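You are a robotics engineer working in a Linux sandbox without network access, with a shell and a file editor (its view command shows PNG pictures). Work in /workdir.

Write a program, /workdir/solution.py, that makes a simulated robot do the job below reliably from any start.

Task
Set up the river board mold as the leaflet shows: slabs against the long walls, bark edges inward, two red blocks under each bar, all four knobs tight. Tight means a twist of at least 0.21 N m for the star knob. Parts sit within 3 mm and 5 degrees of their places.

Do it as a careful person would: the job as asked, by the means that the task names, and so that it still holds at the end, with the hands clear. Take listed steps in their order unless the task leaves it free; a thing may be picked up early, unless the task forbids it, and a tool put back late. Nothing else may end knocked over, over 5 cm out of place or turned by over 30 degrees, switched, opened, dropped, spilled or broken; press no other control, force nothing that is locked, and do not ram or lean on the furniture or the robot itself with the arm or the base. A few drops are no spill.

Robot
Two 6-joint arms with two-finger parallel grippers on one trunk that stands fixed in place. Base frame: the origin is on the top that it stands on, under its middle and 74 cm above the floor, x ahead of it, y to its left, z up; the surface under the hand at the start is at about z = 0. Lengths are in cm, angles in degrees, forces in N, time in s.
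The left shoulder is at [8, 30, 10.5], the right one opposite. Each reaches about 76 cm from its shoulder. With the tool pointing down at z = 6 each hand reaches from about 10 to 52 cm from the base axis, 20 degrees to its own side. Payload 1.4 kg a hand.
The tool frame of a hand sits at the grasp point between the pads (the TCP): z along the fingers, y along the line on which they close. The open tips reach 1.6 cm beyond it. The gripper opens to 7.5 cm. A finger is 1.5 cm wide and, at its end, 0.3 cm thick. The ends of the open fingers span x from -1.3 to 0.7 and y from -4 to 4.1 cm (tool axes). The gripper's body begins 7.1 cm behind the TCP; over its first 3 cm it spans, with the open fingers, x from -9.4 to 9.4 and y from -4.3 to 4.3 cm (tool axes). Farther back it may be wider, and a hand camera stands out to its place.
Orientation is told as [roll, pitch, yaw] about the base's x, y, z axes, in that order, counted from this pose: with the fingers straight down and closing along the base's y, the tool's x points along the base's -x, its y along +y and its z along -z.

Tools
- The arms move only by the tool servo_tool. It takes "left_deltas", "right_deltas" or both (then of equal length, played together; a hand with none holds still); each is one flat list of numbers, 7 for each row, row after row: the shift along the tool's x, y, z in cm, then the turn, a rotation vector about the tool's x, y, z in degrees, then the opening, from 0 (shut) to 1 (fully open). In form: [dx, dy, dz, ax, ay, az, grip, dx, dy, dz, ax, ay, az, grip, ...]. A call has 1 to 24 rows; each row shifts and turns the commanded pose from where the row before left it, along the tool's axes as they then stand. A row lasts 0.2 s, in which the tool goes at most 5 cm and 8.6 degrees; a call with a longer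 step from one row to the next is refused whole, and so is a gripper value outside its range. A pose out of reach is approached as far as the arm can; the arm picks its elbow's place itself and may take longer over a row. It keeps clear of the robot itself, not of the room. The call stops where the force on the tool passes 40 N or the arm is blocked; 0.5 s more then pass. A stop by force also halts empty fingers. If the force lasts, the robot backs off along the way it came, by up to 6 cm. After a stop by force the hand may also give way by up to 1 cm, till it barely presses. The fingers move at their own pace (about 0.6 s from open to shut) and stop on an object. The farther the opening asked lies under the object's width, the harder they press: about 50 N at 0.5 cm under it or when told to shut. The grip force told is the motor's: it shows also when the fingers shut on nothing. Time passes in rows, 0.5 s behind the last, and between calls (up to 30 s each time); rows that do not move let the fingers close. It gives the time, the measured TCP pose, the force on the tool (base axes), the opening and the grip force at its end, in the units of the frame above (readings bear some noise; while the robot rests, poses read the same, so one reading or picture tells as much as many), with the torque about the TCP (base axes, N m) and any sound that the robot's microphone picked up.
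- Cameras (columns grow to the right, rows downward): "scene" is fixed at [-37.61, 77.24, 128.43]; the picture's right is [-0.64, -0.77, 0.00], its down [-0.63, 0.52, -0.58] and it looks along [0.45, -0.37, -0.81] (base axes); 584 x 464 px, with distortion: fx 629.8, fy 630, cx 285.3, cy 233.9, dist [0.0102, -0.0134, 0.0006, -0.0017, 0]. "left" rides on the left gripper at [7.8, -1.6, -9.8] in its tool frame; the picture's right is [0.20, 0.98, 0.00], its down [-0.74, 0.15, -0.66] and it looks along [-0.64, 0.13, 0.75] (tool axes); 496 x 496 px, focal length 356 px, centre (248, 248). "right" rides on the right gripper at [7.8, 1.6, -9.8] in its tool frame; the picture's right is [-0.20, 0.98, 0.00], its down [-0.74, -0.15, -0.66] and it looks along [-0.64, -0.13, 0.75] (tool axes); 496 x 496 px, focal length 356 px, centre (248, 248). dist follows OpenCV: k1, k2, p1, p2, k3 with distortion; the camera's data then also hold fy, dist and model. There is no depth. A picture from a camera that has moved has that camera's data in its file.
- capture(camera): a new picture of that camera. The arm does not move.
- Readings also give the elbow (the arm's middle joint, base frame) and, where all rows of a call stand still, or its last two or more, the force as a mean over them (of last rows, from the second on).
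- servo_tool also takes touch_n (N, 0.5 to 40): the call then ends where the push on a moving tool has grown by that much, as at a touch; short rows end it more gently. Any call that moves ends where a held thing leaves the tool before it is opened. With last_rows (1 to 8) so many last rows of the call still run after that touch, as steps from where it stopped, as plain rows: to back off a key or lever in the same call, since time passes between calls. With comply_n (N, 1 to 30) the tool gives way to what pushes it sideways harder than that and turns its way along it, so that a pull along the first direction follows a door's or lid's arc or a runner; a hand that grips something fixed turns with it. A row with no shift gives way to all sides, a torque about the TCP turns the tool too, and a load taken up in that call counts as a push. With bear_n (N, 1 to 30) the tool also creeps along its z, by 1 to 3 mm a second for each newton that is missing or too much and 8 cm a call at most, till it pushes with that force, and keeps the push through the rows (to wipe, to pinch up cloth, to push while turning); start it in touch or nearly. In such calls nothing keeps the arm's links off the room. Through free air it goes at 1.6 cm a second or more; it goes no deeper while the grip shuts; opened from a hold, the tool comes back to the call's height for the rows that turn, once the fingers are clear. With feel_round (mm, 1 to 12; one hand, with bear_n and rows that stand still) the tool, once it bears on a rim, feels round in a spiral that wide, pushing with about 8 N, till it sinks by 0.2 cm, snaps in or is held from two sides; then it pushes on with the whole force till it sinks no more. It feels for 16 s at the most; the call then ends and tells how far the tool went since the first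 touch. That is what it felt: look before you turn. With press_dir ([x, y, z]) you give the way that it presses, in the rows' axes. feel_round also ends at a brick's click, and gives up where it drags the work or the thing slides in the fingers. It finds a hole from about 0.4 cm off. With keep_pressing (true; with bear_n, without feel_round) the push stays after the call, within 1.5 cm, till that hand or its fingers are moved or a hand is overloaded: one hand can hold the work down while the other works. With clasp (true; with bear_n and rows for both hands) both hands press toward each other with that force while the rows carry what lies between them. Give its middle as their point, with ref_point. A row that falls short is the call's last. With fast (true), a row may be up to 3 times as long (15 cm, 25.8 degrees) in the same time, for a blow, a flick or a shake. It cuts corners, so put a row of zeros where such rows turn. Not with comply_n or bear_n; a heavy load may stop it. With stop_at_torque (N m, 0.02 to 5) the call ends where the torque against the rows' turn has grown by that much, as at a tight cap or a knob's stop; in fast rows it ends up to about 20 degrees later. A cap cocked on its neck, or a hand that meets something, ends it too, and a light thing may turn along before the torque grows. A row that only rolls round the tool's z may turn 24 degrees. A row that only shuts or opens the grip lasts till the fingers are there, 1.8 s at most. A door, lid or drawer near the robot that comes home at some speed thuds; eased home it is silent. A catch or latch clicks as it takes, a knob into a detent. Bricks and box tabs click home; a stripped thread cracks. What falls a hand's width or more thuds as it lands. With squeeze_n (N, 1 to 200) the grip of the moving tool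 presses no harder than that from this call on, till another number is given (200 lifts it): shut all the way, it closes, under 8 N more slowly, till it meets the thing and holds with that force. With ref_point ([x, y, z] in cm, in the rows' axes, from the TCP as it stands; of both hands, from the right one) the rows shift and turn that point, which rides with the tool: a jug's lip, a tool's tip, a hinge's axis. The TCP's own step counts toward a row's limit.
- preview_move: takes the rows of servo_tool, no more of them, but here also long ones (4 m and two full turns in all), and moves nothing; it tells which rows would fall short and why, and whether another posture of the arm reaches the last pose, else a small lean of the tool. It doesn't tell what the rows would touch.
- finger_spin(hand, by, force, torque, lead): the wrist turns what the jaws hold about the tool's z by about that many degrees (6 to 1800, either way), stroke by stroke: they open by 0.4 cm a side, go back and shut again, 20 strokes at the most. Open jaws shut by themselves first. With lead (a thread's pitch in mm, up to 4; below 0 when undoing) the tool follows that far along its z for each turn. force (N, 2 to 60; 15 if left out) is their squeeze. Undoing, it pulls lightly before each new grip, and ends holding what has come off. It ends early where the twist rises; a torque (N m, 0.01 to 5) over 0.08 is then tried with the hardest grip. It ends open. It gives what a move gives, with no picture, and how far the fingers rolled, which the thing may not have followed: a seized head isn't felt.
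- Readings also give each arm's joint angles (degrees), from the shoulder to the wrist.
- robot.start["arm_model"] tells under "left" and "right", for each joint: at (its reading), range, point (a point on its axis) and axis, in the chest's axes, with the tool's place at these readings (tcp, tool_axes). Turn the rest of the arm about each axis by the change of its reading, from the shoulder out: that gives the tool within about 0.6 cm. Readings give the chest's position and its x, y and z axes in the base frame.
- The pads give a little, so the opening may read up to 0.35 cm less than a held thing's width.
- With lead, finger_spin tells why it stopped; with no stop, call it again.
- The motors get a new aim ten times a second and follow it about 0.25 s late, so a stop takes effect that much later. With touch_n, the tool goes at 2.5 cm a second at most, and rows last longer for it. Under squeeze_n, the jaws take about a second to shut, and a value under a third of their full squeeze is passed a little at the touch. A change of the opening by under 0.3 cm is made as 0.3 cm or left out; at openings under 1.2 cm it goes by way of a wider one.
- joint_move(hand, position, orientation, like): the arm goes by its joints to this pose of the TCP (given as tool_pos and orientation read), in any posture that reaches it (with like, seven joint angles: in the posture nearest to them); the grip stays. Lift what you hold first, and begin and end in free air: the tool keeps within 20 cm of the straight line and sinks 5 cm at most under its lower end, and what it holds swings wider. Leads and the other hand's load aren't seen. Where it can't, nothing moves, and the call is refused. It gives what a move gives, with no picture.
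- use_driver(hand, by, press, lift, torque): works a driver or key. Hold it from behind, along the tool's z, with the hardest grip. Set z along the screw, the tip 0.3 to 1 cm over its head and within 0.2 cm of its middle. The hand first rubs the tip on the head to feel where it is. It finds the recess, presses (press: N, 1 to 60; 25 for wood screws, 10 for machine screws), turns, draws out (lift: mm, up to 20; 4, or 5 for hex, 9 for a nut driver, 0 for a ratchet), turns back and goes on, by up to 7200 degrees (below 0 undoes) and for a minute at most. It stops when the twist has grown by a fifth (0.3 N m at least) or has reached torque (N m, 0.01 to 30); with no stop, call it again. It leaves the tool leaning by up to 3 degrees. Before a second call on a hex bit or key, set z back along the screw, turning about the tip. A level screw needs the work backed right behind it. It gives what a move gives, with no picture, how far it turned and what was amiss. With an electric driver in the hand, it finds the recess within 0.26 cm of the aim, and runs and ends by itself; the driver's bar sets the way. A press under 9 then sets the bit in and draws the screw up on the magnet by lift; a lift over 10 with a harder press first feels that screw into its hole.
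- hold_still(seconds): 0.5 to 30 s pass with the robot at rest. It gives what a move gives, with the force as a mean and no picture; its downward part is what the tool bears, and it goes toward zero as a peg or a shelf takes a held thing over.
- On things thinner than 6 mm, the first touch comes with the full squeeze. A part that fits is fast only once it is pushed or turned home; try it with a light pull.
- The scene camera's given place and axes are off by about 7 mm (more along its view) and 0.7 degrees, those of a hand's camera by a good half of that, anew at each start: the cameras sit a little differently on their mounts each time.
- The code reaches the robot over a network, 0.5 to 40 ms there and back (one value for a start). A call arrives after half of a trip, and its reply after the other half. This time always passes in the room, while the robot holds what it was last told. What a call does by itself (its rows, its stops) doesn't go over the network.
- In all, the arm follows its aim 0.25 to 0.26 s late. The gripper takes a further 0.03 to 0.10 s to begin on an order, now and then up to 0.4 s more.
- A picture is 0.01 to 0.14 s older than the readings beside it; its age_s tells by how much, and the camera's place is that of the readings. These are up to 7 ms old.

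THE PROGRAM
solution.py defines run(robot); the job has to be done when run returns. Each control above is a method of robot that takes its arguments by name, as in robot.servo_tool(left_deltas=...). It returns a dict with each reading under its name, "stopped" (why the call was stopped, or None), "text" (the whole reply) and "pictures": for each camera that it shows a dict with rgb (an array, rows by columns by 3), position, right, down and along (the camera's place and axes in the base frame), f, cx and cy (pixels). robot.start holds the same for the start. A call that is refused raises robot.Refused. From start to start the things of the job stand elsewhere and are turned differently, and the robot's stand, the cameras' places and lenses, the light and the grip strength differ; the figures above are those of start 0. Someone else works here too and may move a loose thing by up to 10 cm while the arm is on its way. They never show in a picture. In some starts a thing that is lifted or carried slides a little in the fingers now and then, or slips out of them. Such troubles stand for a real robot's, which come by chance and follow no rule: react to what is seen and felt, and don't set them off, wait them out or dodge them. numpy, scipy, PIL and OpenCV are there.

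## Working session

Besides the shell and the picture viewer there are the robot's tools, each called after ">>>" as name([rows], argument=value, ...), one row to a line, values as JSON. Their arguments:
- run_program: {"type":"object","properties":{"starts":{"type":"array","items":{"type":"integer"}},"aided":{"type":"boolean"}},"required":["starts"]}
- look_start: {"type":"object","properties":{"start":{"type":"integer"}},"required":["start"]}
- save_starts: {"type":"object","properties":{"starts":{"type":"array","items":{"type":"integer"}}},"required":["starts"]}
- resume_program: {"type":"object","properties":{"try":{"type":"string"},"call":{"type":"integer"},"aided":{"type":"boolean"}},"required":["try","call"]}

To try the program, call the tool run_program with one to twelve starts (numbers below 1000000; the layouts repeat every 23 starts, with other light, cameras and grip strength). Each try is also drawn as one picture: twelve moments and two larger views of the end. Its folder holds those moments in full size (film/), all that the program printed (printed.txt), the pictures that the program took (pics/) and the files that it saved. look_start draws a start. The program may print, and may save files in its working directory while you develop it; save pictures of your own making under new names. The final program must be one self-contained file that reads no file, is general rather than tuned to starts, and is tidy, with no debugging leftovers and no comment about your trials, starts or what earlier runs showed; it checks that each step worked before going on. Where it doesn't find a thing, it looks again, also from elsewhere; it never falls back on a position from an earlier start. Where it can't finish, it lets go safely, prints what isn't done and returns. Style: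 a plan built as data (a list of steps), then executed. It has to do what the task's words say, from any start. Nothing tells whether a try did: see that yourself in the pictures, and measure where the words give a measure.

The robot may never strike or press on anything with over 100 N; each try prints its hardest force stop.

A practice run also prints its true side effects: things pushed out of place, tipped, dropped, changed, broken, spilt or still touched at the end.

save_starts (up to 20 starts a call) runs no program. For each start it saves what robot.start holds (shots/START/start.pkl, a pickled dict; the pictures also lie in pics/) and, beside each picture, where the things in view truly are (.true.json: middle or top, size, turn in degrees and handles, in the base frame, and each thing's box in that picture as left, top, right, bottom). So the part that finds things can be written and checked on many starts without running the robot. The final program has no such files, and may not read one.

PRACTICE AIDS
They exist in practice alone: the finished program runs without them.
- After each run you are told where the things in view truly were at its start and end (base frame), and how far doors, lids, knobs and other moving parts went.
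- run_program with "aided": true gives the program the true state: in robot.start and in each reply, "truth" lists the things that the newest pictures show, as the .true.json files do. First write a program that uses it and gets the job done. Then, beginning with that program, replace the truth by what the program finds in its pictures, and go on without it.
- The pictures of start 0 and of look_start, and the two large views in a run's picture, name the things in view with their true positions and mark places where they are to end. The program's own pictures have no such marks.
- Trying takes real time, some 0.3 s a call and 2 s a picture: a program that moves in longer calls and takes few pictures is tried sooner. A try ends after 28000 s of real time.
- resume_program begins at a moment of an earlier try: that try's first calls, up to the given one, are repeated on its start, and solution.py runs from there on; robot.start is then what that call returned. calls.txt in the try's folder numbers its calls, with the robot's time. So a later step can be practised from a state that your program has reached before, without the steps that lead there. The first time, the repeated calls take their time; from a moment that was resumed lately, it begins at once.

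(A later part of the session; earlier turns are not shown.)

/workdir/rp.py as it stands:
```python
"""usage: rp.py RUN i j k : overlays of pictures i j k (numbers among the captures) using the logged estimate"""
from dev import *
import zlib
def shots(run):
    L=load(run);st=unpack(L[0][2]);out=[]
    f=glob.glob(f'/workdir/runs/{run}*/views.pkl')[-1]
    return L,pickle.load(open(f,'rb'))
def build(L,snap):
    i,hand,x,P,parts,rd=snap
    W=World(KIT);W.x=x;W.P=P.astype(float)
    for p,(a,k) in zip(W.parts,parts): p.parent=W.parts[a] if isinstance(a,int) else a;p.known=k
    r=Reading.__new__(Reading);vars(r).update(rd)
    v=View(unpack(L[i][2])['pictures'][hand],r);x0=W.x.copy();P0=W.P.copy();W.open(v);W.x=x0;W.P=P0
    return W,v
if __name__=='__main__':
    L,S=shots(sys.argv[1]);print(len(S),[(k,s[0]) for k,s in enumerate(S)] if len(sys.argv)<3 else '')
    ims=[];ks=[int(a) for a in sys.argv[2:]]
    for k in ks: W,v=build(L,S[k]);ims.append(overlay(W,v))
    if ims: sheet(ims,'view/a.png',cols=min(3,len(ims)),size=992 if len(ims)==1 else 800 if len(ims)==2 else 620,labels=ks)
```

```bash
cd /workdir && for s in 10 6 7 11; do echo == $s; grep -v "pic \|settle\|follow\|checkp" runs/023_start$s/full.txt | awk '/pick .* slab/{f=1} /pick block/{f=0} f' | awk '!/^   held/ || prev ~ /^ pick/ {print} {prev=$0}' | cut -c1-120; done
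```

```text
== 10
 pick walnut slab left [35.49  9.02  3.13] moved 0.11 0.1
   held [   1.36    0.4    -2.05   -0.86   -0.06 -182.  ] 3.46
  align [ 0.6  -1.74 -1.83] [0.6  1.74 2.22]
  align [ 0.45 -0.19 -0.14] [0.45 0.46 0.26]
  sink 2.10 [-2.15  0.78 22.93] [ 2.16  0.87 23.82] [ 0.3  0.  -0.8]
  sink -0.55 [-2.8   1.42  0.19] [2.81 1.64 1.21] [ 0.7 -0.7  1.9]
  push [ 0.38  0.11 -0.04] [-3.3  2.8  0. ]
 INSPECT walnut slab [-3.26  0.61  0.01] [3.26 0.64 0.03] ('true', array([-2.81,  0.66, -0.  ]))
 pick maple slab left [34.    2.38 -3.14] moved 0.05 0.0
   held [   0.48    0.28   -1.71   -0.32   -0.24 -179.2 ] 3.61
 set down [27.7  10.35  0.08 -0.01 -0.    0.53]
 pick maple slab left [27.85 10.41  0.53] moved 0.17 0.1
   held [-0.32 -0.28 -1.83  0.09 -0.08  2.18] 3.8
  align [-0.52  0.46  0.17] [0.52 0.49 0.51]
  sink 2.10 [ 2.63  0.49 24.18] [ 2.64  0.64 24.99] [ 1.3 -0.5  0.9]
  sink 1.52 [ 2.7  -0.34 17.18] [ 2.71  0.49 17.87] [-1.3  0.5 -0.5]
  sink -0.55 [ 2.33  0.52 -0.23] [2.34 0.55 0.8 ] [ 1.5 -0.3  2.8]
  push [ 0.12  0.14 -0.1 ] [ 3.3 -3.3  0.2]
 INSPECT maple slab [2.71 0.38 0.09] [2.71 0.52 0.09] ('true', array([ 3.52,  0.71, -0.  ]))
== 6
 pick walnut slab left [31.99 11.82  2.97] moved 0.11 0.1
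   held [   1.43    0.38   -1.94   -0.82   -0.22 -182.24] 3.44
  align [-0.42 -0.11 -0.66] [0.43 0.58 0.8 ]
  sink 2.10 [-1.47 -0.18 24.4 ] [ 1.47  0.33 24.9 ] [-0.1 -0.1  0.1]
  sink 1.54 [-1.2   0.25 16.5 ] [ 1.21  0.27 16.88] [-1.  -0.3 -0.6]
  sink -0.55 [-1.65 -0.26 -0.7 ] [1.65 0.28 1.31] [-0.9 -0.7  2.2]
  push [-0.12  0.15  0.09] [0.1 5.7 0.4]
 INSPECT walnut slab [-2.29  0.62 -0.02] [2.29 1.03 0.03] ('true', array([-2.63, -0.04, -0.  ]))
 pick maple slab right [39.25  3.26  3.05] moved 0.21 0.1
   held [   0.88    0.12   -2.51   -0.68    1.64 -179.51] 3.61
 set down [17.85  3.65  0.02  0.    0.   -2.19]
 pick maple slab left [17.45  3.22 -2.19] moved 0.59 0.4
   held [-0.55 -0.26 -1.89  0.22  0.01  2.98] 3.75
  align [0.25 0.45 0.55] [0.25 0.58 0.97]
  sink 2.10 [ 1.53  0.45 22.52] [ 1.53  0.46 23.19] [2.8 0.  1. ]
  sink -0.55 [0.25 0.82 0.33] [0.25 1.08 0.65] [ 1.1 -0.3  4.2]
  push [0.06 0.06 0.03] [-2.1 -5.6  0.2]
 INSPECT maple slab [-0.27  0.11 -0.03] [0.27 0.39 0.04] ('true', array([-0.65,  0.99, -0.  ]))
== 7
 pick walnut slab left [38.61 12.    2.76] moved 0.22 0.1
   held [   1.37    0.41   -1.94   -0.46   -0.22 -183.52] 3.44
  align [ 1.01  0.9  -0.7 ] [1.01 1.15 0.89]
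  align [0.04 0.85 0.29] [0.04 0.91 0.3 ]
  align [-0.99 -1.19 -0.12] [0.99 1.44 0.21]
  sink 2.10 [-0.81 -0.53 23.05] [ 0.82  0.54 23.56] [-0.6  0.1 -0.9]
  sink 1.41 [-0.51 -0.13 16.39] [ 0.51  0.24 16.78] [ 0.   0.2 -0.4]
  sink -0.55 [-0.68 -0.06  0.16] [0.69 0.2  0.54] [-1.2 -0.2  2.2]
  push [-0.09  0.05  0.16] [2.5 3.8 0.1]
 INSPECT walnut slab [-1.72 -0.   -0.01] [1.72 0.19 0.02] ('true', array([-2.56,  0.59, -0.  ]))
 pick maple slab left [49.03  0.2  -0.06] moved 5.42 1.9
 pick maple slab left [49.94  0.24 -0.06] moved 0.91 0.3
 pick maple slab left [50.04  0.08 -0.06] moved 0.19 0.1
   held [-0.8  -0.26 -2.12  0.67 22.1   2.  ] 3.64
  align [-0.33  0.11 -0.46] [0.33 0.23 0.58]
  sink 2.10 [ 0.5   0.88 22.56] [ 0.5   0.95 22.82] [1.3 0.  0.4]
  sink -0.55 [ 2.28  1.17 -0.54] [2.28 1.33 1.18] [-1.7 -0.3  2.5]
  push [-0.13  0.15  0.16] [-0.7 -4.4  2.8]
 INSPECT maple slab [ 0.72  0.65 -0.1 ] [0.72 0.71 0.11] ('true', array([ 1.57,  0.65, -0.  ]))
== 11
 pick walnut slab left [29.95 10.05 -3.12] moved 0.08 0.0
Trouble with the walnut slab: the left arm was stopped: stopped in row 1 (left hand): the force on the tool passed its l
 pick maple slab left [29.57  3.64  3.13] moved 0.07 0.0
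   held [   0.47    0.31   -1.9    -0.05   -0.16 -179.49] 3.63
  align [-0.6   1.35 -0.49] [0.6  1.49 0.58]
  align [-0.94  0.79  0.07] [0.94 1.21 0.19]
  align [0.82 0.26 0.6 ] [0.82 0.36 0.7 ]
  sink 2.10 [-0.27  1.61 23.73] [ 0.27  1.96 23.95] [ 0.1  0.1 -1.1]
  sink 1.47 [-0.47  1.69 17.76] [ 0.47  2.04 17.99] [-1.1  0.  -1.2]
  sink -0.55 [0.48 1.67 0.66] [0.48 2.   0.81] [-1.   0.2  1.7]
  push [-0.    0.13 -0.  ] [-3.7  0.1  0. ]
 INSPECT maple slab [0.45 0.59 0.13] [0.45 0.9  0.14] ('true', array([ 1.71,  1.08, -0.  ]))
 pick walnut slab left [29.94  9.89  3.12] moved 0.14 2.5
   held [   1.55    0.36   -1.9    -0.92    0.32 -182.62] 3.39
  align [ 0.63  0.02 -0.99] [0.63 0.33 1.02]
  sink 2.10 [-1.21 -1.54 23.91] [ 1.21  1.69 24.25] [-0.6 -0.2  0.1]
  sink 1.49 [-0.88 -1.54 17.13] [ 0.88  1.62 17.2 ] [-1.  -0.5 -0.7]
  sink -0.55 [-0.41 -1.63  0.89] [0.41 1.79 0.94] [-1.2  1.2  3.7]
  push [-0.05  0.04  0.16] [4.6 0.7 0.3]
 INSPECT walnut slab [-0.61  0.63  0.05] [0.62 0.89 0.05] ('true', array([-1.26, -0.02, -0.  ]))
```

```bash
cd /workdir; ls; wc -l src/*; cat build.sh; cat ed.py; cat wrap.py
```

```text
__pycache__
build.sh
collect.py
dev.py
ed.py
kin.py
lg.sh
m1.py
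m2.py
pics
rp.py
runs
sheet.py
shots
solution.py
src
src_bak1
start0
t1.py
t10.py
t11.py
t12.py
t13.py
t14.py
t15.py
t16.py
t17.py
t18.py
t19.py
t2.py
t20.py
t21.py
t22.py
t23.py
t24.py
t25.py
t26.py
t27.py
t28.py
t29.py
t3.py
t4.py
t5.py
t6.py
t7.py
t8.py
t9.py
tab.py
tri.py
view
wrap.py
x1.py
x2.py
x3.py
x4.py
x5.py
x6.py
x_survey.py
  130 src/p1_geometry.py
  162 src/p2_shapes.py
  331 src/p3_world.py
  116 src/p4_find.py
  123 src/p5_arm.py
  155 src/p6_plan.py
  458 src/p7_work.py
   62 src/p8_run.py
 1537 total
#!/bin/sh
# usage: build.sh [extra.py] [RUN CALL]  -> dev build ;  build.sh final
cd /workdir
if [ "$1" = final ]; then cat src/p*.py | grep -v '#DEV$' > solution.py
else
  cat src/p*.py $1 > solution.py
  if [ -n "$2" ]; then echo "RESUME=($3,'$(base64 -w0 runs/$2*/state_$3.pkl)')" >> solution.py; fi
  cat wrap.py >> solution.py
fi
python3 -m py_compile solution.py && wc -l solution.py
def sub(f,a,b,n=1):
    f=_f(f);s=open(f).read(); assert a in s,(f,a); open(f,'w').write(s.replace(a,b) if n==0 else s.replace(a,b,n))
def between(f,a,b,t):
    f=_f(f);s=open(f).read();i=s.index(a);j=s.index(b,i) if b else len(s);open(f,'w').write(s[:i]+t+s[j:])
import glob
def _f(f): return glob.glob('/workdir/src/p%s*.py'%f)[0] if isinstance(f,int) else f


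# ======== DEV WRAPPER
import pickle as _pk, time as _tm, traceback as _tb
def _pack(r):
    r=dict(r);r.pop('truth',None) if False else None
    if r.get('pictures'): r['pictures']={k:dict(p,rgb=cv2.imencode('.png',p['rgb'])[1]) for k,p in r['pictures'].items()}
    return r
class _Log:
    def __init__(s,robot): s.robot=robot;s.start=robot.start;s.Refused=robot.Refused;s.log=[('start',{},_pack(robot.start))];s.t=0
    def __getattr__(s,name):
        def f(**k):
            t=_tm.time()
            try: r=getattr(s.robot,name)(**k)
            except s.Refused as e: s.log.append((name,k,str(e)));raise
            s.t+=_tm.time()-t;s.log.append((name,k,_pack(r)));return r
        return f
_run=run
def run(robot):
    L=_Log(robot);t=_tm.time()
    try: _run(L)
    except SystemExit: pass
    except Exception: print(_tb.format_exc()[-500:])
    _flush();_pk.dump(_VIEWS,open('views.pkl','wb'));_pk.dump(L.log,open('log.pkl','wb'))
    print('calls',len(L.log),'pics',sum(l[0]=='capture' for l in L.log),'real %.0f robot %.0f'%(_tm.time()-t,L.t))
    print('\n'.join(_SUM[-25:]))
_SUM=[];_lines=[];_print=print
def print(*a,**k):
    """everything goes to full.txt; only the last lines reach the tool's reply"""
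    t=' '.join(map(str,a));open('full.txt','a').write(t+'\n')
    if not t.startswith(' '): _print(t)
# ---- checkpoints for resume_program
RESUME=globals().get('RESUME')
def checkpoint(shop,tag=''):
    W=shop.world;n=len(shop.robot.log)-1+_BASE[0]
    ix=lambda p: W.parts.index(p) if isinstance(p,Part) else p
    S=dict(x=W.x,P=W.P,parts=[(ix(p.parent),p.known,p.seat,{k:v for k,v in vars(p).items() if k not in('parent','known','seat','shape','slot','kind')}) for p in W.parts],room={k:v for k,v in vars(shop.room).items() if k!='grid'},
           arms={h:dict(aim=a.aim,opening=a.opening,held=ix(a.held),chain=vars(a.chain),reading=vars(a.reading)) for h,a in shop.arms.items()})
    import zlib;open('state_%d.pkl'%n,'wb').write(zlib.compress(_pk.dumps(S)))
    print(' == checkpoint',n,tag,'t=%.0f'%next(l[2]['time_s'] for l in shop.robot.log[::-1] if isinstance(l[2],dict) and 'time_s' in l[2]))
_BASE=[0]
def restore(robot,blob):
    import zlib;S=_pk.loads(zlib.decompress(blob))
    shop=Workshop.__new__(Workshop);shop.robot=robot;W=shop.world=World(KIT);shop.room=Room();vars(shop.room).update(S['room'])
    W.x,W.P=S['x'],S['P'];px=lambda i: W.parts[i] if isinstance(i,int) else i
    for p,(a,k,s,e) in zip(W.parts,S['parts']): p.parent,p.known,p.seat=px(a),k,s;vars(p).update(e)
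    shop.arms={}
    for h,d in S['arms'].items():
        a=shop.arms[h]=Arm.__new__(Arm);a.robot,a.hand,a.world=robot,h,W
        a.chain=Chain.__new__(Chain);vars(a.chain).update(d['chain']);a.reading=Reading.__new__(Reading);vars(a.reading).update(d['reading'])
        a.aim,a.opening,a.held=d['aim'],d['opening'],px(d['held'])
    shop.left=shop.arms['left'];shop.planner=Planner(W,shop.room,shop.arms)
    return shop
if RESUME:
    import base64;_BASE[0]=RESUME[0];_W=Workshop
    def _new(robot):
        global Workshop
        Workshop=_W;s=restore(robot,base64.b64decode(RESUME[1]));s.survey=lambda:None;return s
    Workshop=_new
# ---- the estimate after each picture, for rp.py
_VIEWS=[];_PEND=[]
def _flush():
    while _PEND:
        i,arm,v=_PEND.pop();W=arm.world
        _VIEWS.append((i,arm.hand,W.x.copy(),W.P.astype('float32'),[(W.parts.index(p.parent) if isinstance(p.parent,Part) else p.parent,p.known) for p in W.parts],vars(v.reading)))
_pic,_play=Arm.picture,Arm.play
def _picture(self):
    _flush();v=_pic(self);_PEND.append((len(self.robot.log)-1,self,v));print('    [pic %d]'%len(_VIEWS));return v
def _playing(self,*a,**k): _flush();return _play(self,*a,**k)
Arm.picture,Arm.play=_picture,_playing
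# ---- truth, in aided runs
_NAMES={'mold base':'base','long white wall':'long wall','yellow end wall':'end wall','clamp bar':'bar','dark walnut slab':'walnut slab','pale maple slab':'maple slab','red block':'block','star knob':'knob'}
def _things(r):
    T=r.get('truth') if isinstance(r,dict) else None
    return (T['things'] if isinstance(T,dict) else T) or []
def TRU(shop,part,goal):
    T=_things(shop.robot.log[-1][2]);b=[t for l in shop.robot.log[::-1][:60] for t in _things(l[2]) if t['name']=='mold base']
    c=[t for t in T if _NAMES.get(t['name'])==part.kind]
    if not b or not c: return ''
    B=pose(*b[0]['centre'][:2],0,yaw=rad(b[0]['yaw']))
    B=min((B,B@pose(yaw=np.pi)),key=lambda A:apart(A,shop.world.place(shop.world.base))[1])
    return 'true',min((10*(carry(inverse(B@goal),t['centre'])-[0,0,part.shape.height/2]) for t in c),key=np.linalg.norm)
def FINAL(shop): pass
```

```bash
cd /workdir; cat src/p1*.py src/p2*.py src/p3*.py
```

```text
"""Sets up the river board mold: long walls, end walls, slabs, blocks, bars and knobs.

Lengths are in cm, angles in radians unless a name says otherwise, poses are 4 x 4 matrices.
"""
import functools
import itertools
from collections import namedtuple

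import cv2
import numpy as np
from scipy.spatial.transform import Rotation

rad = np.radians


# ---------------------------------------------------------------- poses

def turn(vector):
    """The rotation matrix of a rotation vector."""
    return cv2.Rodrigues(np.asarray(vector, float))[0]


def turn_vector(matrix):
    return Rotation.from_matrix(matrix).as_rotvec()


def pose(x=0.0, y=0.0, z=0.0, roll=0.0, pitch=0.0, yaw=0.0):
    cr, sr, cp, sp, cy, sy = np.cos(roll), np.sin(roll), np.cos(pitch), np.sin(pitch), np.cos(yaw), np.sin(yaw)
    return np.array([[cy * cp, cy * sp * sr - sy * cr, cy * sp * cr + sy * sr, x],
                     [sy * cp, sy * sp * sr + cy * cr, sy * sp * cr - cy * sr, y],
                     [-sp, cp * sr, cp * cr, z],
                     [0, 0, 0, 1.0]])


def numbers(T):
    """The arguments of pose() that give T."""
    return np.array([*T[:3, 3], np.arctan2(T[2, 1], T[2, 2]), -np.arcsin(np.clip(T[2, 0], -1, 1)), heading(T)])


def heading(T):
    return np.arctan2(T[1, 0], T[0, 0])


def frame(matrix, origin):
    T = np.eye(4)
    T[:3, :3], T[:3, 3] = matrix, origin
    return T


def inverse(T):
    return frame(T[:3, :3].T, -T[:3, :3].T @ T[:3, 3])


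def carry(T, points):
    return np.asarray(points) @ T[:3, :3].T + T[:3, 3]


def raised(T, height):
    return pose(z=height) @ T


def hinge(point, axis, angle):
    matrix = turn(axis * angle)
    return frame(matrix, point - matrix @ point)


def blend(A, B, share):
    matrix = A[:3, :3] @ turn(share * turn_vector(A[:3, :3].T @ B[:3, :3]))
    return frame(matrix, A[:3, 3] + share * (B[:3, 3] - A[:3, 3]))


def apart(A, B):
    """The distance and the angle between two poses."""
    return np.linalg.norm(A[:3, 3] - B[:3, 3]), np.linalg.norm(turn_vector(A[:3, :3].T @ B[:3, :3]))


def wrap(angle, period=2 * np.pi):
    return (angle + period / 2) % period - period / 2


def cross(a, b):
    return a[..., [1, 2, 0]] * b[..., [2, 0, 1]] - a[..., [2, 0, 1]] * b[..., [1, 2, 0]]


DOWN = np.diag([-1.0, 1.0, -1.0, 1.0])


class Chain:
    """The kinematics of one arm, from the robot's own model."""

    JOINTS = [0, 1, 3, 4, 5, 6]

    def __init__(self, start, hand):
        model, chest = start["arm_model"][hand], np.array(start["chest position"])
        self.home = rad(np.array(model["at"])[self.JOINTS])
        self.limits = rad(np.array(model["range"])[self.JOINTS])
        self.points = np.array(model["point"])[self.JOINTS] + chest
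        axes = np.array(model["axis"])[self.JOINTS]
        self.axes = axes / np.linalg.norm(axes, axis=1, keepdims=True)
        self.tool = frame(Rotation.from_matrix(np.array(model["tool_axes"]).T).as_matrix(), model["tcp"] + chest)
        self.foot = self.points[0, :2]

    def forward(self, q):
        """The tool's pose, and a point and the axis of each joint."""
        T, points, axes = np.eye(4), np.empty((6, 3)), np.empty((6, 3))
        for i in range(6):
            points[i], axes[i] = carry(T, self.points[i]), T[:3, :3] @ self.axes[i]
            T = T @ hinge(self.points[i], self.axes[i], q[i] - self.home[i])
        return T @ self.tool, points, axes

    def bearing(self, point):
        return np.arctan2(point[1] - self.foot[1], point[0] - self.foot[0])

    def solve(self, T, near=None):
        """The joint angles for a tool pose, and the room that they leave (below 0: out of reach)."""
        bearing = self.bearing(T[:2, 3])
        spin = wrap(heading(T @ DOWN) - bearing)
        q = np.r_[bearing * self.axes[0, 2], self.home[1:5], spin * self.axes[5, 2]] if near is None else near.copy()
        for _ in range(25):
            now, points, axes = self.forward(q)
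            miss = np.r_[T[:3, 3] - now[:3, 3], 20 * cv2.Rodrigues(T[:3, :3] @ now[:3, :3].T)[0].ravel()]
            if np.linalg.norm(miss) < 0.005:
                q[5] = wrap(q[5])
                return q, np.minimum(q - self.limits[:, 0], self.limits[:, 1] - q).min()
            J = np.hstack([cross(axes, now[:3, 3] - points), 20 * axes]).T
            step = np.linalg.solve(J.T @ J + 0.3 * np.eye(6), J.T @ miss)
            q += step * min(1, 0.5 / np.abs(step).max())
        return q, -1.0


# ---------------------------------------------------------------- the kit

PLATE_TOP, SLAB_TOP, WALL_TOP, SHOULDER, BAR_TOP, STUD_TOP = 2.2, 4.0, 5.2, 5.75, 6.2, 7.6
STUD_X, STUD_Y = 6.0, 7.0
WALL_FACE = 5.7
SLOT_X = 11.5
SLAB_BACK = 2.1
BLOCK_Y = 3.9

Prism = namedtuple("Prism", "outline bottom top")


def shares(count):
    """The middles of about that many equal pieces of the unit interval."""
    count = max(1, round(count))
    return (np.arange(count) + 0.5) / count


def box(length, width):
    return np.array([[-1, -1], [1, -1], [1, 1], [-1, 1]]) * [length / 2, width / 2]


def ring(radius, x=0.0, y=0.0, count=20):
    angles = np.arange(count) * 2 * np.pi / count
    return np.c_[x + radius * np.cos(angles), y + radius * np.sin(angles)]


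class Shape:
    """Upright prisms with holes in the first one's top, and points along their edges."""

    def __init__(self, prisms, holes=(), period=np.pi):
        self.prisms, self.period = prisms, period
        self.outline, self.height = prisms[0].outline, prisms[0].top
        self.low, self.high = self.outline.min(axis=0), self.outline.max(axis=0)
        self.round = period < np.pi
        self.blocks = np.array([[[*p.outline.min(axis=0), p.bottom], [*p.outline.max(axis=0), p.top]] for p in prisms])
        rows = []
        for index, prism in enumerate(prisms):
            rows += self._rim(prism.outline, prism.top, index, False)
            rows += self._rim(prism.outline, prism.bottom, index, True)
            rows += self._corners(prism, index)
        for hole in holes:
            rows += self._rim(hole[::-1], self.height, 0, False)
        self.points, self.tangents, self.fronts, self.backs, self.owner = map(np.array, zip(*rows))

    @staticmethod
    def _sides(outline):
        sides = np.roll(outline, -1, axis=0) - outline
        lengths = np.linalg.norm(sides, axis=1)
        along = np.c_[sides / lengths[:, None], np.zeros(len(sides))]
        return sides, lengths, along, np.c_[along[:, 1], -along[:, 0], along[:, 2]]

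    def _rim(self, outline, z, index, lower):
        """An edge point shows when its front normal faces the camera and its back normal does not."""
        rows = []
        for start, side, length, along, normal in zip(outline, *self._sides(outline)):
            for share in shares(length / 0.45):
                rows.append(([*(start + share * side), z], along, normal if lower else [0, 0, 1], [0, 0, -1], index))
        return rows

    def _corners(self, prism, index):
        _, _, along, normals = self._sides(prism.outline)
        heights = prism.bottom + shares((prism.top - prism.bottom) / 0.4) * (prism.top - prism.bottom)
        return [([*corner, z], [0, 0, 1], normals[a], normals[b], index)
                for i, corner in enumerate(prism.outline) if cross(along[i - 1], along[i])[2] > 0
                for a, b in ((i - 1, i), (i, i - 1)) for z in heights]


def wall_outline():
    notch = [(-12.17, -1.3), (-12.17, -0.6), (-10.83, -0.6), (-10.83, -1.3)]
    return np.array([(-13.5, -1.3), *notch, *[(-x, y) for x, y in notch[::-1]], (13.5, -1.3), (13.5, 1.3), (-13.5, 1.3)])


def slab_outline(*waves):
    """The sawn edge lies on y = SLAB_BACK, the bark edge on the side of -y."""
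    xs = np.linspace(-10.7, 10.7, 45)
    widths = 3.72 + sum(size * np.sin(rate * xs + phase) for size, rate, phase in waves)
    return np.r_[np.c_[xs, SLAB_BACK - widths], [[10.7, SLAB_BACK], [-10.7, SLAB_BACK]]]


def star_outline():
    angles = np.arange(36) * np.pi / 18
    radii = 1.54 + 0.14 * np.cos(6 * angles) + 0.025 * np.cos(12 * angles)
    return np.c_[radii * np.cos(angles), radii * np.sin(angles)]


SHAPES = {
    "base": Shape([Prism(box(30, 20), 0, PLATE_TOP)]
                  + [Prism(ring(0.4, x, y, 12), PLATE_TOP, STUD_TOP - 0.08)
                     for x in (-STUD_X, STUD_X) for y in (-STUD_Y, STUD_Y)]),
    "long wall": Shape([Prism(wall_outline(), 0, 3.0)], [ring(0.48, x, 0, 14) for x in (-STUD_X, STUD_X)], 2 * np.pi),
    "end wall": Shape([Prism(box(12.6, 1.2), 0, 3.0)]),
    "walnut slab": Shape([Prism(slab_outline((0.38, 0.48, -2.78), (0.15, 1.17, -2.38)), 0, 1.8)], period=2 * np.pi),
    "maple slab": Shape([Prism(slab_outline((0.41, 0.45, -0.27), (0.15, 1.17, 2.66)), 0, 1.8)], period=2 * np.pi),
    "block": Shape([Prism(ring(1.2, count=28), 0, 1.2)], period=0),
    "bar": Shape([Prism(box(17, 2.2), 0, 1.0)], [ring(0.48, x, 0, 14) for x in (-STUD_Y, STUD_Y)]),
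    "knob": Shape([Prism(star_outline(), 0.65, 1.9)], [ring(0.41, count=12)], np.pi / 3),
}

# How a part is held: its width there, the fingertips' height over its bottom, and the point between them.
# Its ledges are the heights over its seat at which it may catch: on a stud's tip or shoulder, or on the walls.
Handling = namedtuple("Handling", "width tip middle ledges")
HANDLING = {
    "long wall": Handling(2.6, 0.8, (0, 0), (STUD_TOP - PLATE_TOP, SHOULDER - PLATE_TOP)),
    "end wall": Handling(1.2, 0.8, (0, 0), (WALL_TOP - PLATE_TOP,)),
    "walnut slab": Handling(3.33, 0.4, (1.3, 0.43), (WALL_TOP - PLATE_TOP,)),
    "maple slab": Handling(3.67, 0.4, (0.35, 0.27), (WALL_TOP - PLATE_TOP,)),
    "block": Handling(2.4, 0.3, (0, 0), (0.0,)),
    "bar": Handling(2.2, 0.27, (0, 0), (STUD_TOP - WALL_TOP, SHOULDER - WALL_TOP)),
    "knob": Handling(3.0, 0.5, (0, 0), (STUD_TOP - BAR_TOP,)),
}

# Cross sections of a finger in the tool frame: z, back x, front x, and inner and outer y beyond the opening.
FINGER = np.array([[1.55, -0.6, 0.6, 0.0, 0.25], [-1.3, -2.9, 0.8, 0.0, 0.65],
                   [-4.3, -6.2, 1.1, 0.1, 1.7], [-6.5, -9.4, 1.2, 0.2, 2.3]])
FINGER_TIP = FINGER[0, 0]
FULLY_OPEN = 7.5

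# The outlines that the open left fingers show to their camera, in the tool frame. The right hand mirrors them.
FINGER_OUTLINES = ([(0.95, -5.49, -4.43), (0.5, -4.56, -1.28), (0.5, -4.45, -0.93), (0.55, -4.02, 1.38),
                    (0.55, -3.95, 1.56), (0.55, -3.72, 1.48), (-0.44, -3.72, 1.55), (-0.82, -3.71, 1.25),
                    (-4.05, -3.90, -2.0)],
                   [(1.18, 5.36, -5.27), (1.1, 5.07, -4.2), (0.98, 4.2, -1.75), (0.95, 4.11, -1.33),
                    (0.66, 3.98, 1.27), (0.66, 3.86, 1.44), (0.6, 3.67, 1.4), (-0.64, 3.8, 1.6),
                    (-2.09, 3.82, 0.02), (-5.24, 4.1, -3.26)])


class FingerShape:
    """The points of the finger outlines, in the form that a Shape gives them."""

    def __init__(self, hand):
        lines = [carry(DOWN, line) * [1, 1 if hand == "left" else -1, 1] for line in FINGER_OUTLINES]
        rows = [(a + share * (b - a), (b - a) / np.linalg.norm(b - a)) for line in lines
                for a, b in zip(line, line[1:]) for share in shares(np.linalg.norm(b - a) / 0.25)]
        self.points, self.tangents = map(np.array, zip(*rows))
        self.fronts, self.backs = np.tile([[0, 0, 1.0]], (len(rows), 1)), np.tile([[0, 0, -1.0]], (len(rows), 1))
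        self.owner = np.zeros(len(rows))


def gripper_hulls(opening):
    """The corners of the convex pieces of the fingers and of their rail, in the tool frame."""
    hulls = [np.array(list(itertools.product((-9.4, 1.2), (-5.0, 5.0), (-9.0, -6.9))))]
    for side in (-1, 1):
        rings = [[(x, side * (opening / 2 + y), z) for x in (back, front) for y in (inner, outer)]
                 for z, back, front, inner, outer in FINGER]
        hulls += [np.array(a + b) for a, b in zip(rings, rings[1:])]
    return hulls


@functools.lru_cache(maxsize=64)
def gripper_balls(hand, opening):
    """Balls that cover the fingers, their rail, the camera and the wrist: middles in the tool frame, and radii."""
    balls = [(x, y, -7.6, 0.9) for x in np.linspace(-8.8, 0.6, 8) for y in np.linspace(-4.5, 4.5, 7)]
    balls += [(-4.4, 0, z, 3.6) for z in (-11, -14, -17)]
    balls += [(x, -1.6 if hand == "left" else 1.6, z, radius) for x, z, radius in ((8.3, -10.3, 2.3), (4.5, -11.5, 1.6))]
    for z in np.linspace(FINGER_TIP, FINGER[-1, 0], 12):
        back, front, inner, outer = (np.interp(-z, -FINGER[:, 0], column) for column in FINGER.T[1:])
        balls += [(x, side * (opening / 2 + y), z, 0) for x in np.linspace(back, front, int((front - back) / 0.8) + 2)
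                  for y in (inner, outer) for side in (-1, 1)]
    return np.array(balls)[:, :3], np.array(balls)[:, 3]


# ---------------------------------------------------------------- pictures and the estimate of the world

class Reading:
    """What the motors of one arm tell."""

    def __init__(self, reply, hand, chain):
        self.hand = hand
        self.tool = pose(*reply[hand + "_tool_pos"], *rad(reply[hand + "_orientation"])) @ DOWN
        self.q = rad(np.array(reply[hand + "_joint angles"])[Chain.JOINTS])
        self.opening = reply[hand + "_grip_width"]
        self.squeeze = reply[hand + "_grasp_force"]
        self.force = np.array(reply[hand + "_ft_force"])
        _, self.points, self.axes = chain.forward(self.q)


def colour_masks(rgb):
    """Where a picture has the colour of the table and of each kind of part. The fingers serve as a grey card."""
    logs = np.log(cv2.GaussianBlur(rgb.astype(np.float32), (0, 0), 0.9) + 4)
    tints = logs - logs[..., 1:2]
    red, _, blue = np.moveaxis(tints - np.median(tints[400:460, 20:-20], axis=(0, 1)), 2, 0)
    table = (blue - red > 0.25) & (blue - red < 1.0) & (blue > 0.1) & (blue < 0.5)
    light = np.exp(logs[..., 1] - np.median(logs[table, 1] if table.sum() > 3000 else logs[..., 1]))
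    grey = ~table & (np.abs(red) < 0.2) & (np.abs(blue) < 0.25)
    dark = ~table & (light < 0.85) & (np.abs(red) < 0.3) & (np.abs(blue) < 0.35)
    wood = (red > 0.02) & (red < 0.55) & (blue > -0.65) & (red - blue > 0.2)
    masks = {"table": table, "base": grey & (light > 0.7), "long wall": grey & (light > 1.0),
             "bar": grey & (light > 0.7), "end wall": (blue < -0.7) & (red < 0.5),
             "walnut slab": wood & (light < 1.15) | dark, "maple slab": wood & (light > 0.95),
             "block": (red > 0.45) & (blue > -0.55), "knob": dark & grey, "white": grey & (light > 1.2)}
    return {name: mask.astype(np.uint8) for name, mask in masks.items()}


class View:
    """One picture of a hand's camera, with the reading of its arm."""

    def __init__(self, picture, reading):
        self.reading, self.rgb = reading, picture["rgb"]
        self.f, self.centre = picture["f"], np.array([picture["cx"], picture["cy"]]) - 0.5
        axes = np.array([picture["right"], picture["down"], picture["along"]]).T
        self.told = frame(Rotation.from_matrix(axes).as_matrix(), picture["position"])
        self.tone = cv2.GaussianBlur(np.sqrt(self.rgb.astype(np.float32) + 10), (0, 0), 0.6)
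< truncated lines 334-339 >
...[..., 2:], 0.5) * self.f + self.centre

    def paint(self, image, camera, points, value):
        pixels = np.clip(self.project(camera, points), -3000, 3000)
        cv2.fillConvexPoly(image, cv2.convexHull(np.round(pixels).astype(np.int32)), value)

    def sample(self, image, pixels, outside=0):
        pixels = pixels.astype(np.float32)
        return cv2.remap(image, pixels[..., 0], pixels[..., 1], cv2.INTER_LINEAR, borderValue=outside)

    def edges(self, sight, reach):
        """Along each point's normal, the strength and the exact offset of the picture's edges, pixel by pixel."""
        offsets = np.arange(-reach - 2, reach + 3)
        line = sight.pixels[:, None] + sight.normals[:, None] * offsets[None, :, None]
        beside = sight.normals[:, None, ::-1] * [-1, 1]
        tone = sum(self.sample(self.tone, line + k * beside) for k in (-1.2, 0, 1.2)) / 3
        slope = np.linalg.norm(tone[:, 2:] - tone[:, :-2], axis=2)
        before, here, after = slope[:, :-2], slope[:, 1:-1], slope[:, 2:]
        peak = (here >= before) & (here > after) & (self.sample(self.clear, line[:, 2:-2]) > 0)
        hollow = sight.outer[:, None] * self.sample(self.colours["table"], line[:, 2:-2] + 3 * sight.normals[:, None])
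        shift = 0.5 * (before - after) / np.minimum(before - 2 * here + after, -1e-6)
        return peak * (1 - 0.8 * hollow) * here ** 2 / (here ** 2 + 0.55 ** 2), offsets[2:-2] + np.clip(shift, -0.5, 0.5)


class Part:
    """A thing of the kit. Its pose counts from its parent: None (the table), the base, or a hand's name."""

    def __init__(self, kind, shape, slot, parent=None):
        self.kind, self.shape, self.slot, self.parent = kind, shape, slot, parent
        self.known, self.seat, self.turned, self.done = False, None, 0.0, False


# Edge points in a picture. The normals of outer ones point into a loose part, where the table cannot show.
Sight = namedtuple("Sight", "pixels normals outer jacobian")

# Spreads of an arm's errors: joint offsets, give under gravity, the foot's mount and the camera's mount.
ARM_SPREAD = np.r_[rad([0.7, 1.0, 1.2, 2.0, 2.0, 5.0]), rad([1.0, 1.0, 1.5]),
                   [0.5, 0.5, 0.3], rad([1.0, 1.0]), [0.3] * 3, rad([0.35] * 3)]
GLANCE_SPREAD = np.r_[[0.13] * 3, rad([0.35] * 3)]


class World:
    """A Kalman filter over the errors of the arms and cameras and the poses of all parts."""

    def __init__(self, kinds):
        spreads = []

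        def slot(spread):
            spreads.extend(spread)
            return np.arange(len(spreads) - len(spread), len(spreads))

        self.slots = {"left": slot(ARM_SPREAD), "right": slot(ARM_SPREAD)}
        self.glance = slot(GLANCE_SPREAD)
        self.parts = [Part(kind, SHAPES[kind], slot(np.zeros(6))) for kind in kinds]
        self.base = self.parts[0]
        self.x, self.P = np.zeros(len(spreads)), np.diag(np.square(spreads))
        self.random = np.random.default_rng(1)

    def reset(self, slot, values, spread):
        self.x[slot] = values
        self.P[slot, :] = self.P[:, slot] = 0
        self.loosen(slot, spread)

    def loosen(self, slot, spread):
        self.P[slot, slot] += np.square(spread)

    def put(self, part, parent, T, spread):
        part.parent, part.known = parent, True
        self.reset(part.slot, numbers(T), spread)

    def arm_error(self, hand, points, axes, x):
        """The motion that takes the tool from where it is read to where it is."""
        values = x[self.slots[hand]]
        angles = values[:6].copy()
        angles[1:4] += values[6:9] * cross(axes[1:4], points[5] - points[1:4])[:, 2] / 30
        T = pose(*(points[0] + values[9:12]), *values[12:14]) @ pose(*-points[0])
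        for point, axis, angle in zip(points, axes, angles):
            T = T @ hinge(point, axis, angle)
        return T

    def tool(self, reading, x=None):
        x = self.x if x is None else x
        return self.arm_error(reading.hand, reading.points, reading.axes, x) @ reading.tool @ pose(*x[self.glance])

    def camera(self, view, x=None):
        x = self.x if x is None else x
        mount = inverse(view.reading.tool) @ view.told @ pose(*x[self.slots[view.reading.hand][-6:]])
        return self.tool(view.reading, x) @ mount

    def place(self, part, reading=None, x=None):
        """The pose of a part in the base frame; a held part needs the reading of its arm."""
        x = self.x if x is None else x
        T = pose(*x[part.slot])
        if isinstance(part.parent, str):
            return self.tool(reading, x) @ DOWN @ T
        return T if part.parent is None else self.place(part.parent, None, x) @ T

    def in_view(self, view):
        owners = (None, view.reading.hand, self.base if self.base.known else None)
        return [part for part in self.parts if part.known and part.parent in owners]

    def open(self, view):
        """Begins the work on a picture: each has a small error of its own, and the gripper hides some of it."""
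        self.reset(self.glance, 0, GLANCE_SPREAD)
        view.clear[:] = 1
        camera = inverse(self.tool(view.reading)) @ self.camera(view)
        for hull in gripper_hulls(view.reading.opening):
            view.paint(view.clear, camera, hull, 0)
        view.clear = cv2.erode(view.clear, np.ones((9, 9), np.uint8), borderValue=0)

    def twists(self, function, slot):
        """How a pose moves with each number of the state: velocity of the origin, then of the turn."""
        back, G = inverse(function(self.x)), np.zeros((6, len(self.x)))
        for i in slot:
            x = self.x.copy()
            x[i] += 1e-5
            D = (function(x) @ back - np.eye(4)) * 1e5
            G[:, i] = *D[:3, 3], D[2, 1], D[0, 2], D[1, 0]
        return G

    def constrain(self, function, slot, spread):
        """Takes in that a function of these numbers of the state is zero."""
        value, H = function(self.x), np.zeros(len(self.x))
        for i in slot:
            H[i] = (function(self.x + 1e-5 * (np.arange(len(H)) == i)) - value) * 1e5
        gain = self.P @ H / (H @ self.P @ H + spread ** 2)
        self.x, self.P = self.x - gain * value, self.P - np.outer(gain, H @ self.P)

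    def hidden(self, view, eye, points, part, owner):
        """Which of a part's points lie behind another prism."""
        hidden = np.zeros(len(points), bool)
        for other in self.in_view(view):
            T = inverse(self.place(other, view.reading))
            start = carry(T, points)
            ray = carry(T, eye) - start + 1e-9
            for index, (low, high) in enumerate(other.shape.blocks):
                a, b = (low + 0.04 - start) / ray, (high - 0.04 - start) / ray
                enter, leave = np.minimum(a, b).max(axis=1), np.maximum(a, b).min(axis=1)
                hidden |= (enter < leave) & (leave > 0.01) & (enter < 1) & ((other is not part) | (owner != index))
        return hidden

    def sight(self, view, parts):
        """The edge points that should show, and how each moves along its normal with the state."""
        camera = self.camera(view)
        eye = camera[:3, 3]
        own = np.r_[self.slots[view.reading.hand], self.glance]
        camera_twists = self.twists(lambda x: self.camera(view, x), own)
        found = []
        for part in parts:
            shape, T = part.shape, self.place(part, view.reading)
            rays = carry(inverse(T), eye) - shape.points
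            rays /= np.linalg.norm(rays, axis=1, keepdims=True)
            margin = np.where(shape.backs[:, 2] < 0, 0.06, 0)
            show = (np.sum(rays * shape.fronts, axis=1) > margin) & (np.sum(rays * shape.backs, axis=1) < 0)
            points = carry(T, shape.points)
            show &= carry(inverse(camera), points)[:, 2] > 3
            show &= view.sample(view.clear, view.project(camera, points)[None])[0] > 0
            show[show] = ~self.hidden(view, eye, points[show], part, shape.owner[show])
            points = points[show]
            local, pixels = carry(inverse(camera), points), view.project(camera, points)
            along = view.project(camera, points + 0.01 * shape.tangents[show] @ T[:3, :3].T) - pixels
            normals = along[:, ::-1] * [1, -1] / (np.linalg.norm(along, axis=1, keepdims=True) + 1e-12)
            slope = np.c_[normals, -np.sum(normals * local[:, :2], axis=1) / local[:, 2]] * view.f / local[:, 2:]
            slope = slope @ camera[:3, :3].T
            moved = np.r_[part.slot, own if isinstance(part.parent, str) else self.base.slot]
            twists = self.twists(lambda x: self.place(part, view.reading, x), moved) - camera_twists
            outer = (part.parent is None) & (shape.tangents[show, 2] == 0) & (shape.owner[show] == 0)
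            found.append((pixels, normals, outer, np.c_[slope, cross(points, slope)] @ twists))
        return Sight(*map(np.concatenate, zip(*found)))

    def search(self, view, sight, root):
        """The change of the state, in units of its spread, that lays most edge points on edges of the picture."""
        J = sight.jacobian @ root
        values, modes = np.linalg.eigh(J.T @ J / len(J))
        keep = max(1, np.sum(values > 0.1))
        modes, typical = modes[:, ::-1][:, :keep], np.sqrt(values[::-1][:keep])
        moves = J @ modes
        reach = int(np.clip(3 * np.linalg.norm(moves, axis=1).max(), 6, 70))
        strength, _ = view.edges(sight, reach)
        leverage = np.linalg.norm(moves / typical, axis=1) ** 1.5
        some = np.searchsorted(np.cumsum(leverage), (np.arange(200) + 0.5) / 200 * leverage.sum())
        moves, strength, rows = moves[some], strength[some].astype(np.float32), np.arange(len(some))
        guesses, scale = np.zeros((1, keep)), 1.1
        for blur in [b for b in (14, 10, 7, 5, 3.5, 2.5, 1.8, 1.3, 1.0) if b < max(0.6 * typical[0], 1.9)]:
            span = np.arange(-int(3 * blur), int(3 * blur) + 1)
            padded = np.pad(strength, ((0, 0), (span[-1], span[-1])))
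            score = np.max([np.exp(-0.5 * (s / blur) ** 2) * padded[:, i:i + strength.shape[1]]
                            for i, s in enumerate(span)], axis=0)
            score[:, [0, -1]] = 0
            for _ in range(2):
                children = np.repeat(guesses, 1800 // len(guesses), axis=0)
                guesses = np.r_[guesses, children + scale * self.random.standard_normal(children.shape)]
                columns = np.clip(np.rint(guesses @ moves.T).astype(int) + reach, 0, 2 * reach)
                merit = score[rows, columns].mean(axis=1) - 0.004 * np.sum(guesses ** 2, axis=1)
                guesses = guesses[np.argsort(-merit)[:60]]
                scale = np.minimum(0.5, 0.5 * blur / typical)
        return modes @ guesses[0]

    def match(self, view, parts, least=0.45, few=14):
        """Fits the parts' edges to the picture and returns the share that agrees (None if too few should show).

        The state takes the result over only when that share is at least the one asked for.
        """
        before = self.x.copy()
        sight = self.sight(view, parts)
        if len(sight.pixels) < few:
            return None
        values, vectors = np.linalg.eigh(self.P)
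        root = vectors[:, values > 1e-11] * np.sqrt(values[values > 1e-11])
        change = self.search(view, sight, root)
        for widths in ((3.0, 2.0, 1.5), (1.5, 1.0, 0.8, 0.8)):
            self.x = before + root @ change
            sight = self.sight(view, parts)
            if len(sight.pixels) < few:
                self.x = before
                return None
            J, start = sight.jacobian @ root, change
            strength, offsets = view.edges(sight, 9)
            rows = np.arange(len(J))
            for width in widths:
                misses = offsets - (J @ (change - start))[:, None]
                weights = strength * np.exp(-0.5 * (misses / width) ** 2)
                best = weights.argmax(axis=1)
                weight = weights[rows, best] / (1.0 + len(J) / 60)
                information = np.eye(len(change)) + J.T @ (J * weight[:, None])
                change = np.linalg.solve(information, J.T @ (weight * (offsets[rows, best] + J @ start)))
        leverage = np.sum(J @ np.linalg.inv(np.eye(len(change)) + J.T @ J / 60) * J, axis=1) ** 0.75 + 1e-9
        share = np.average(np.max((strength > 0.25) * (np.abs(misses) < 1.3), axis=1), weights=leverage)
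        if share < least:
            self.x = before
        else:
            self.x, self.P = before + root @ change, root @ np.linalg.solve(information, root.T)
        return share

    def follow(self, view, parts, spreads, least):
        """Matches parts of which the first may have moved, by the least of these spreads that explains the picture.

        Tells whether they show (None if too little of them should).
        """
        x, P = self.x.copy(), self.P.copy()
        best, shown = (least, x, P), None
        for spread in spreads:
            self.x, self.P = x.copy(), P.copy()
            self.loosen(parts[0].slot, spread)
            share = self.match(view, parts, least)
            print('   follow',parts[0].kind,share and round(share,2),spread[0])  #DEV
            if share is not None:
                if share >= best[0] + 0.07 * bool(shown):
                    best = (share, self.x, self.P)
                shown = best[1] is not x
                if share > 0.88:
                    break
        _, self.x, self.P = best
        return shown

    def match_fingers(self, view):
        """Finds how the camera sits on its mount from the open fingers in its picture."""
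        hand = view.reading.hand
        self.open(view)
        view.clear[:] = 1
        return self.match(view, [Part("fingers", FingerShape(hand), np.arange(0), hand)], least=0.55)

    def propose(self, view, part, T, spread):
        """Puts a part where this picture seems to show it: that place shares the camera's error."""
        G = self.twists(lambda x: self.camera(view, x), np.r_[self.slots[view.reading.hand], self.glance])
        ray, shifts = T[:3, 3] - self.camera(view)[:3, 3], G[:3].T + cross(G[3:].T, T[:3, 3])
        J = np.vstack([(shifts - shifts[:, 2:] * ray / ray[2]).T, 0 * G[3:5], G[5]])
        self.put(part, None, T, spread)
        A = np.eye(len(self.x))
        A[part.slot] += J
        self.P = A @ self.P @ A.T

    def choose(self, view, part, poses, spread, least):
        """Tries a part at each of these poses, and keeps the one that fits the picture best, if any fits."""
        best = before = (least, self.x.copy(), self.P.copy(), part.parent, part.known)
        for T in poses:
            self.x, self.P = before[1].copy(), before[2].copy()
            self.propose(view, part, T, spread)
            share = self.match(view, [part]) or 0
            if share > best[0]:
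                best = (share, self.x, self.P, None, True)
        _, self.x, self.P, part.parent, part.known = best
        return best is not before
```

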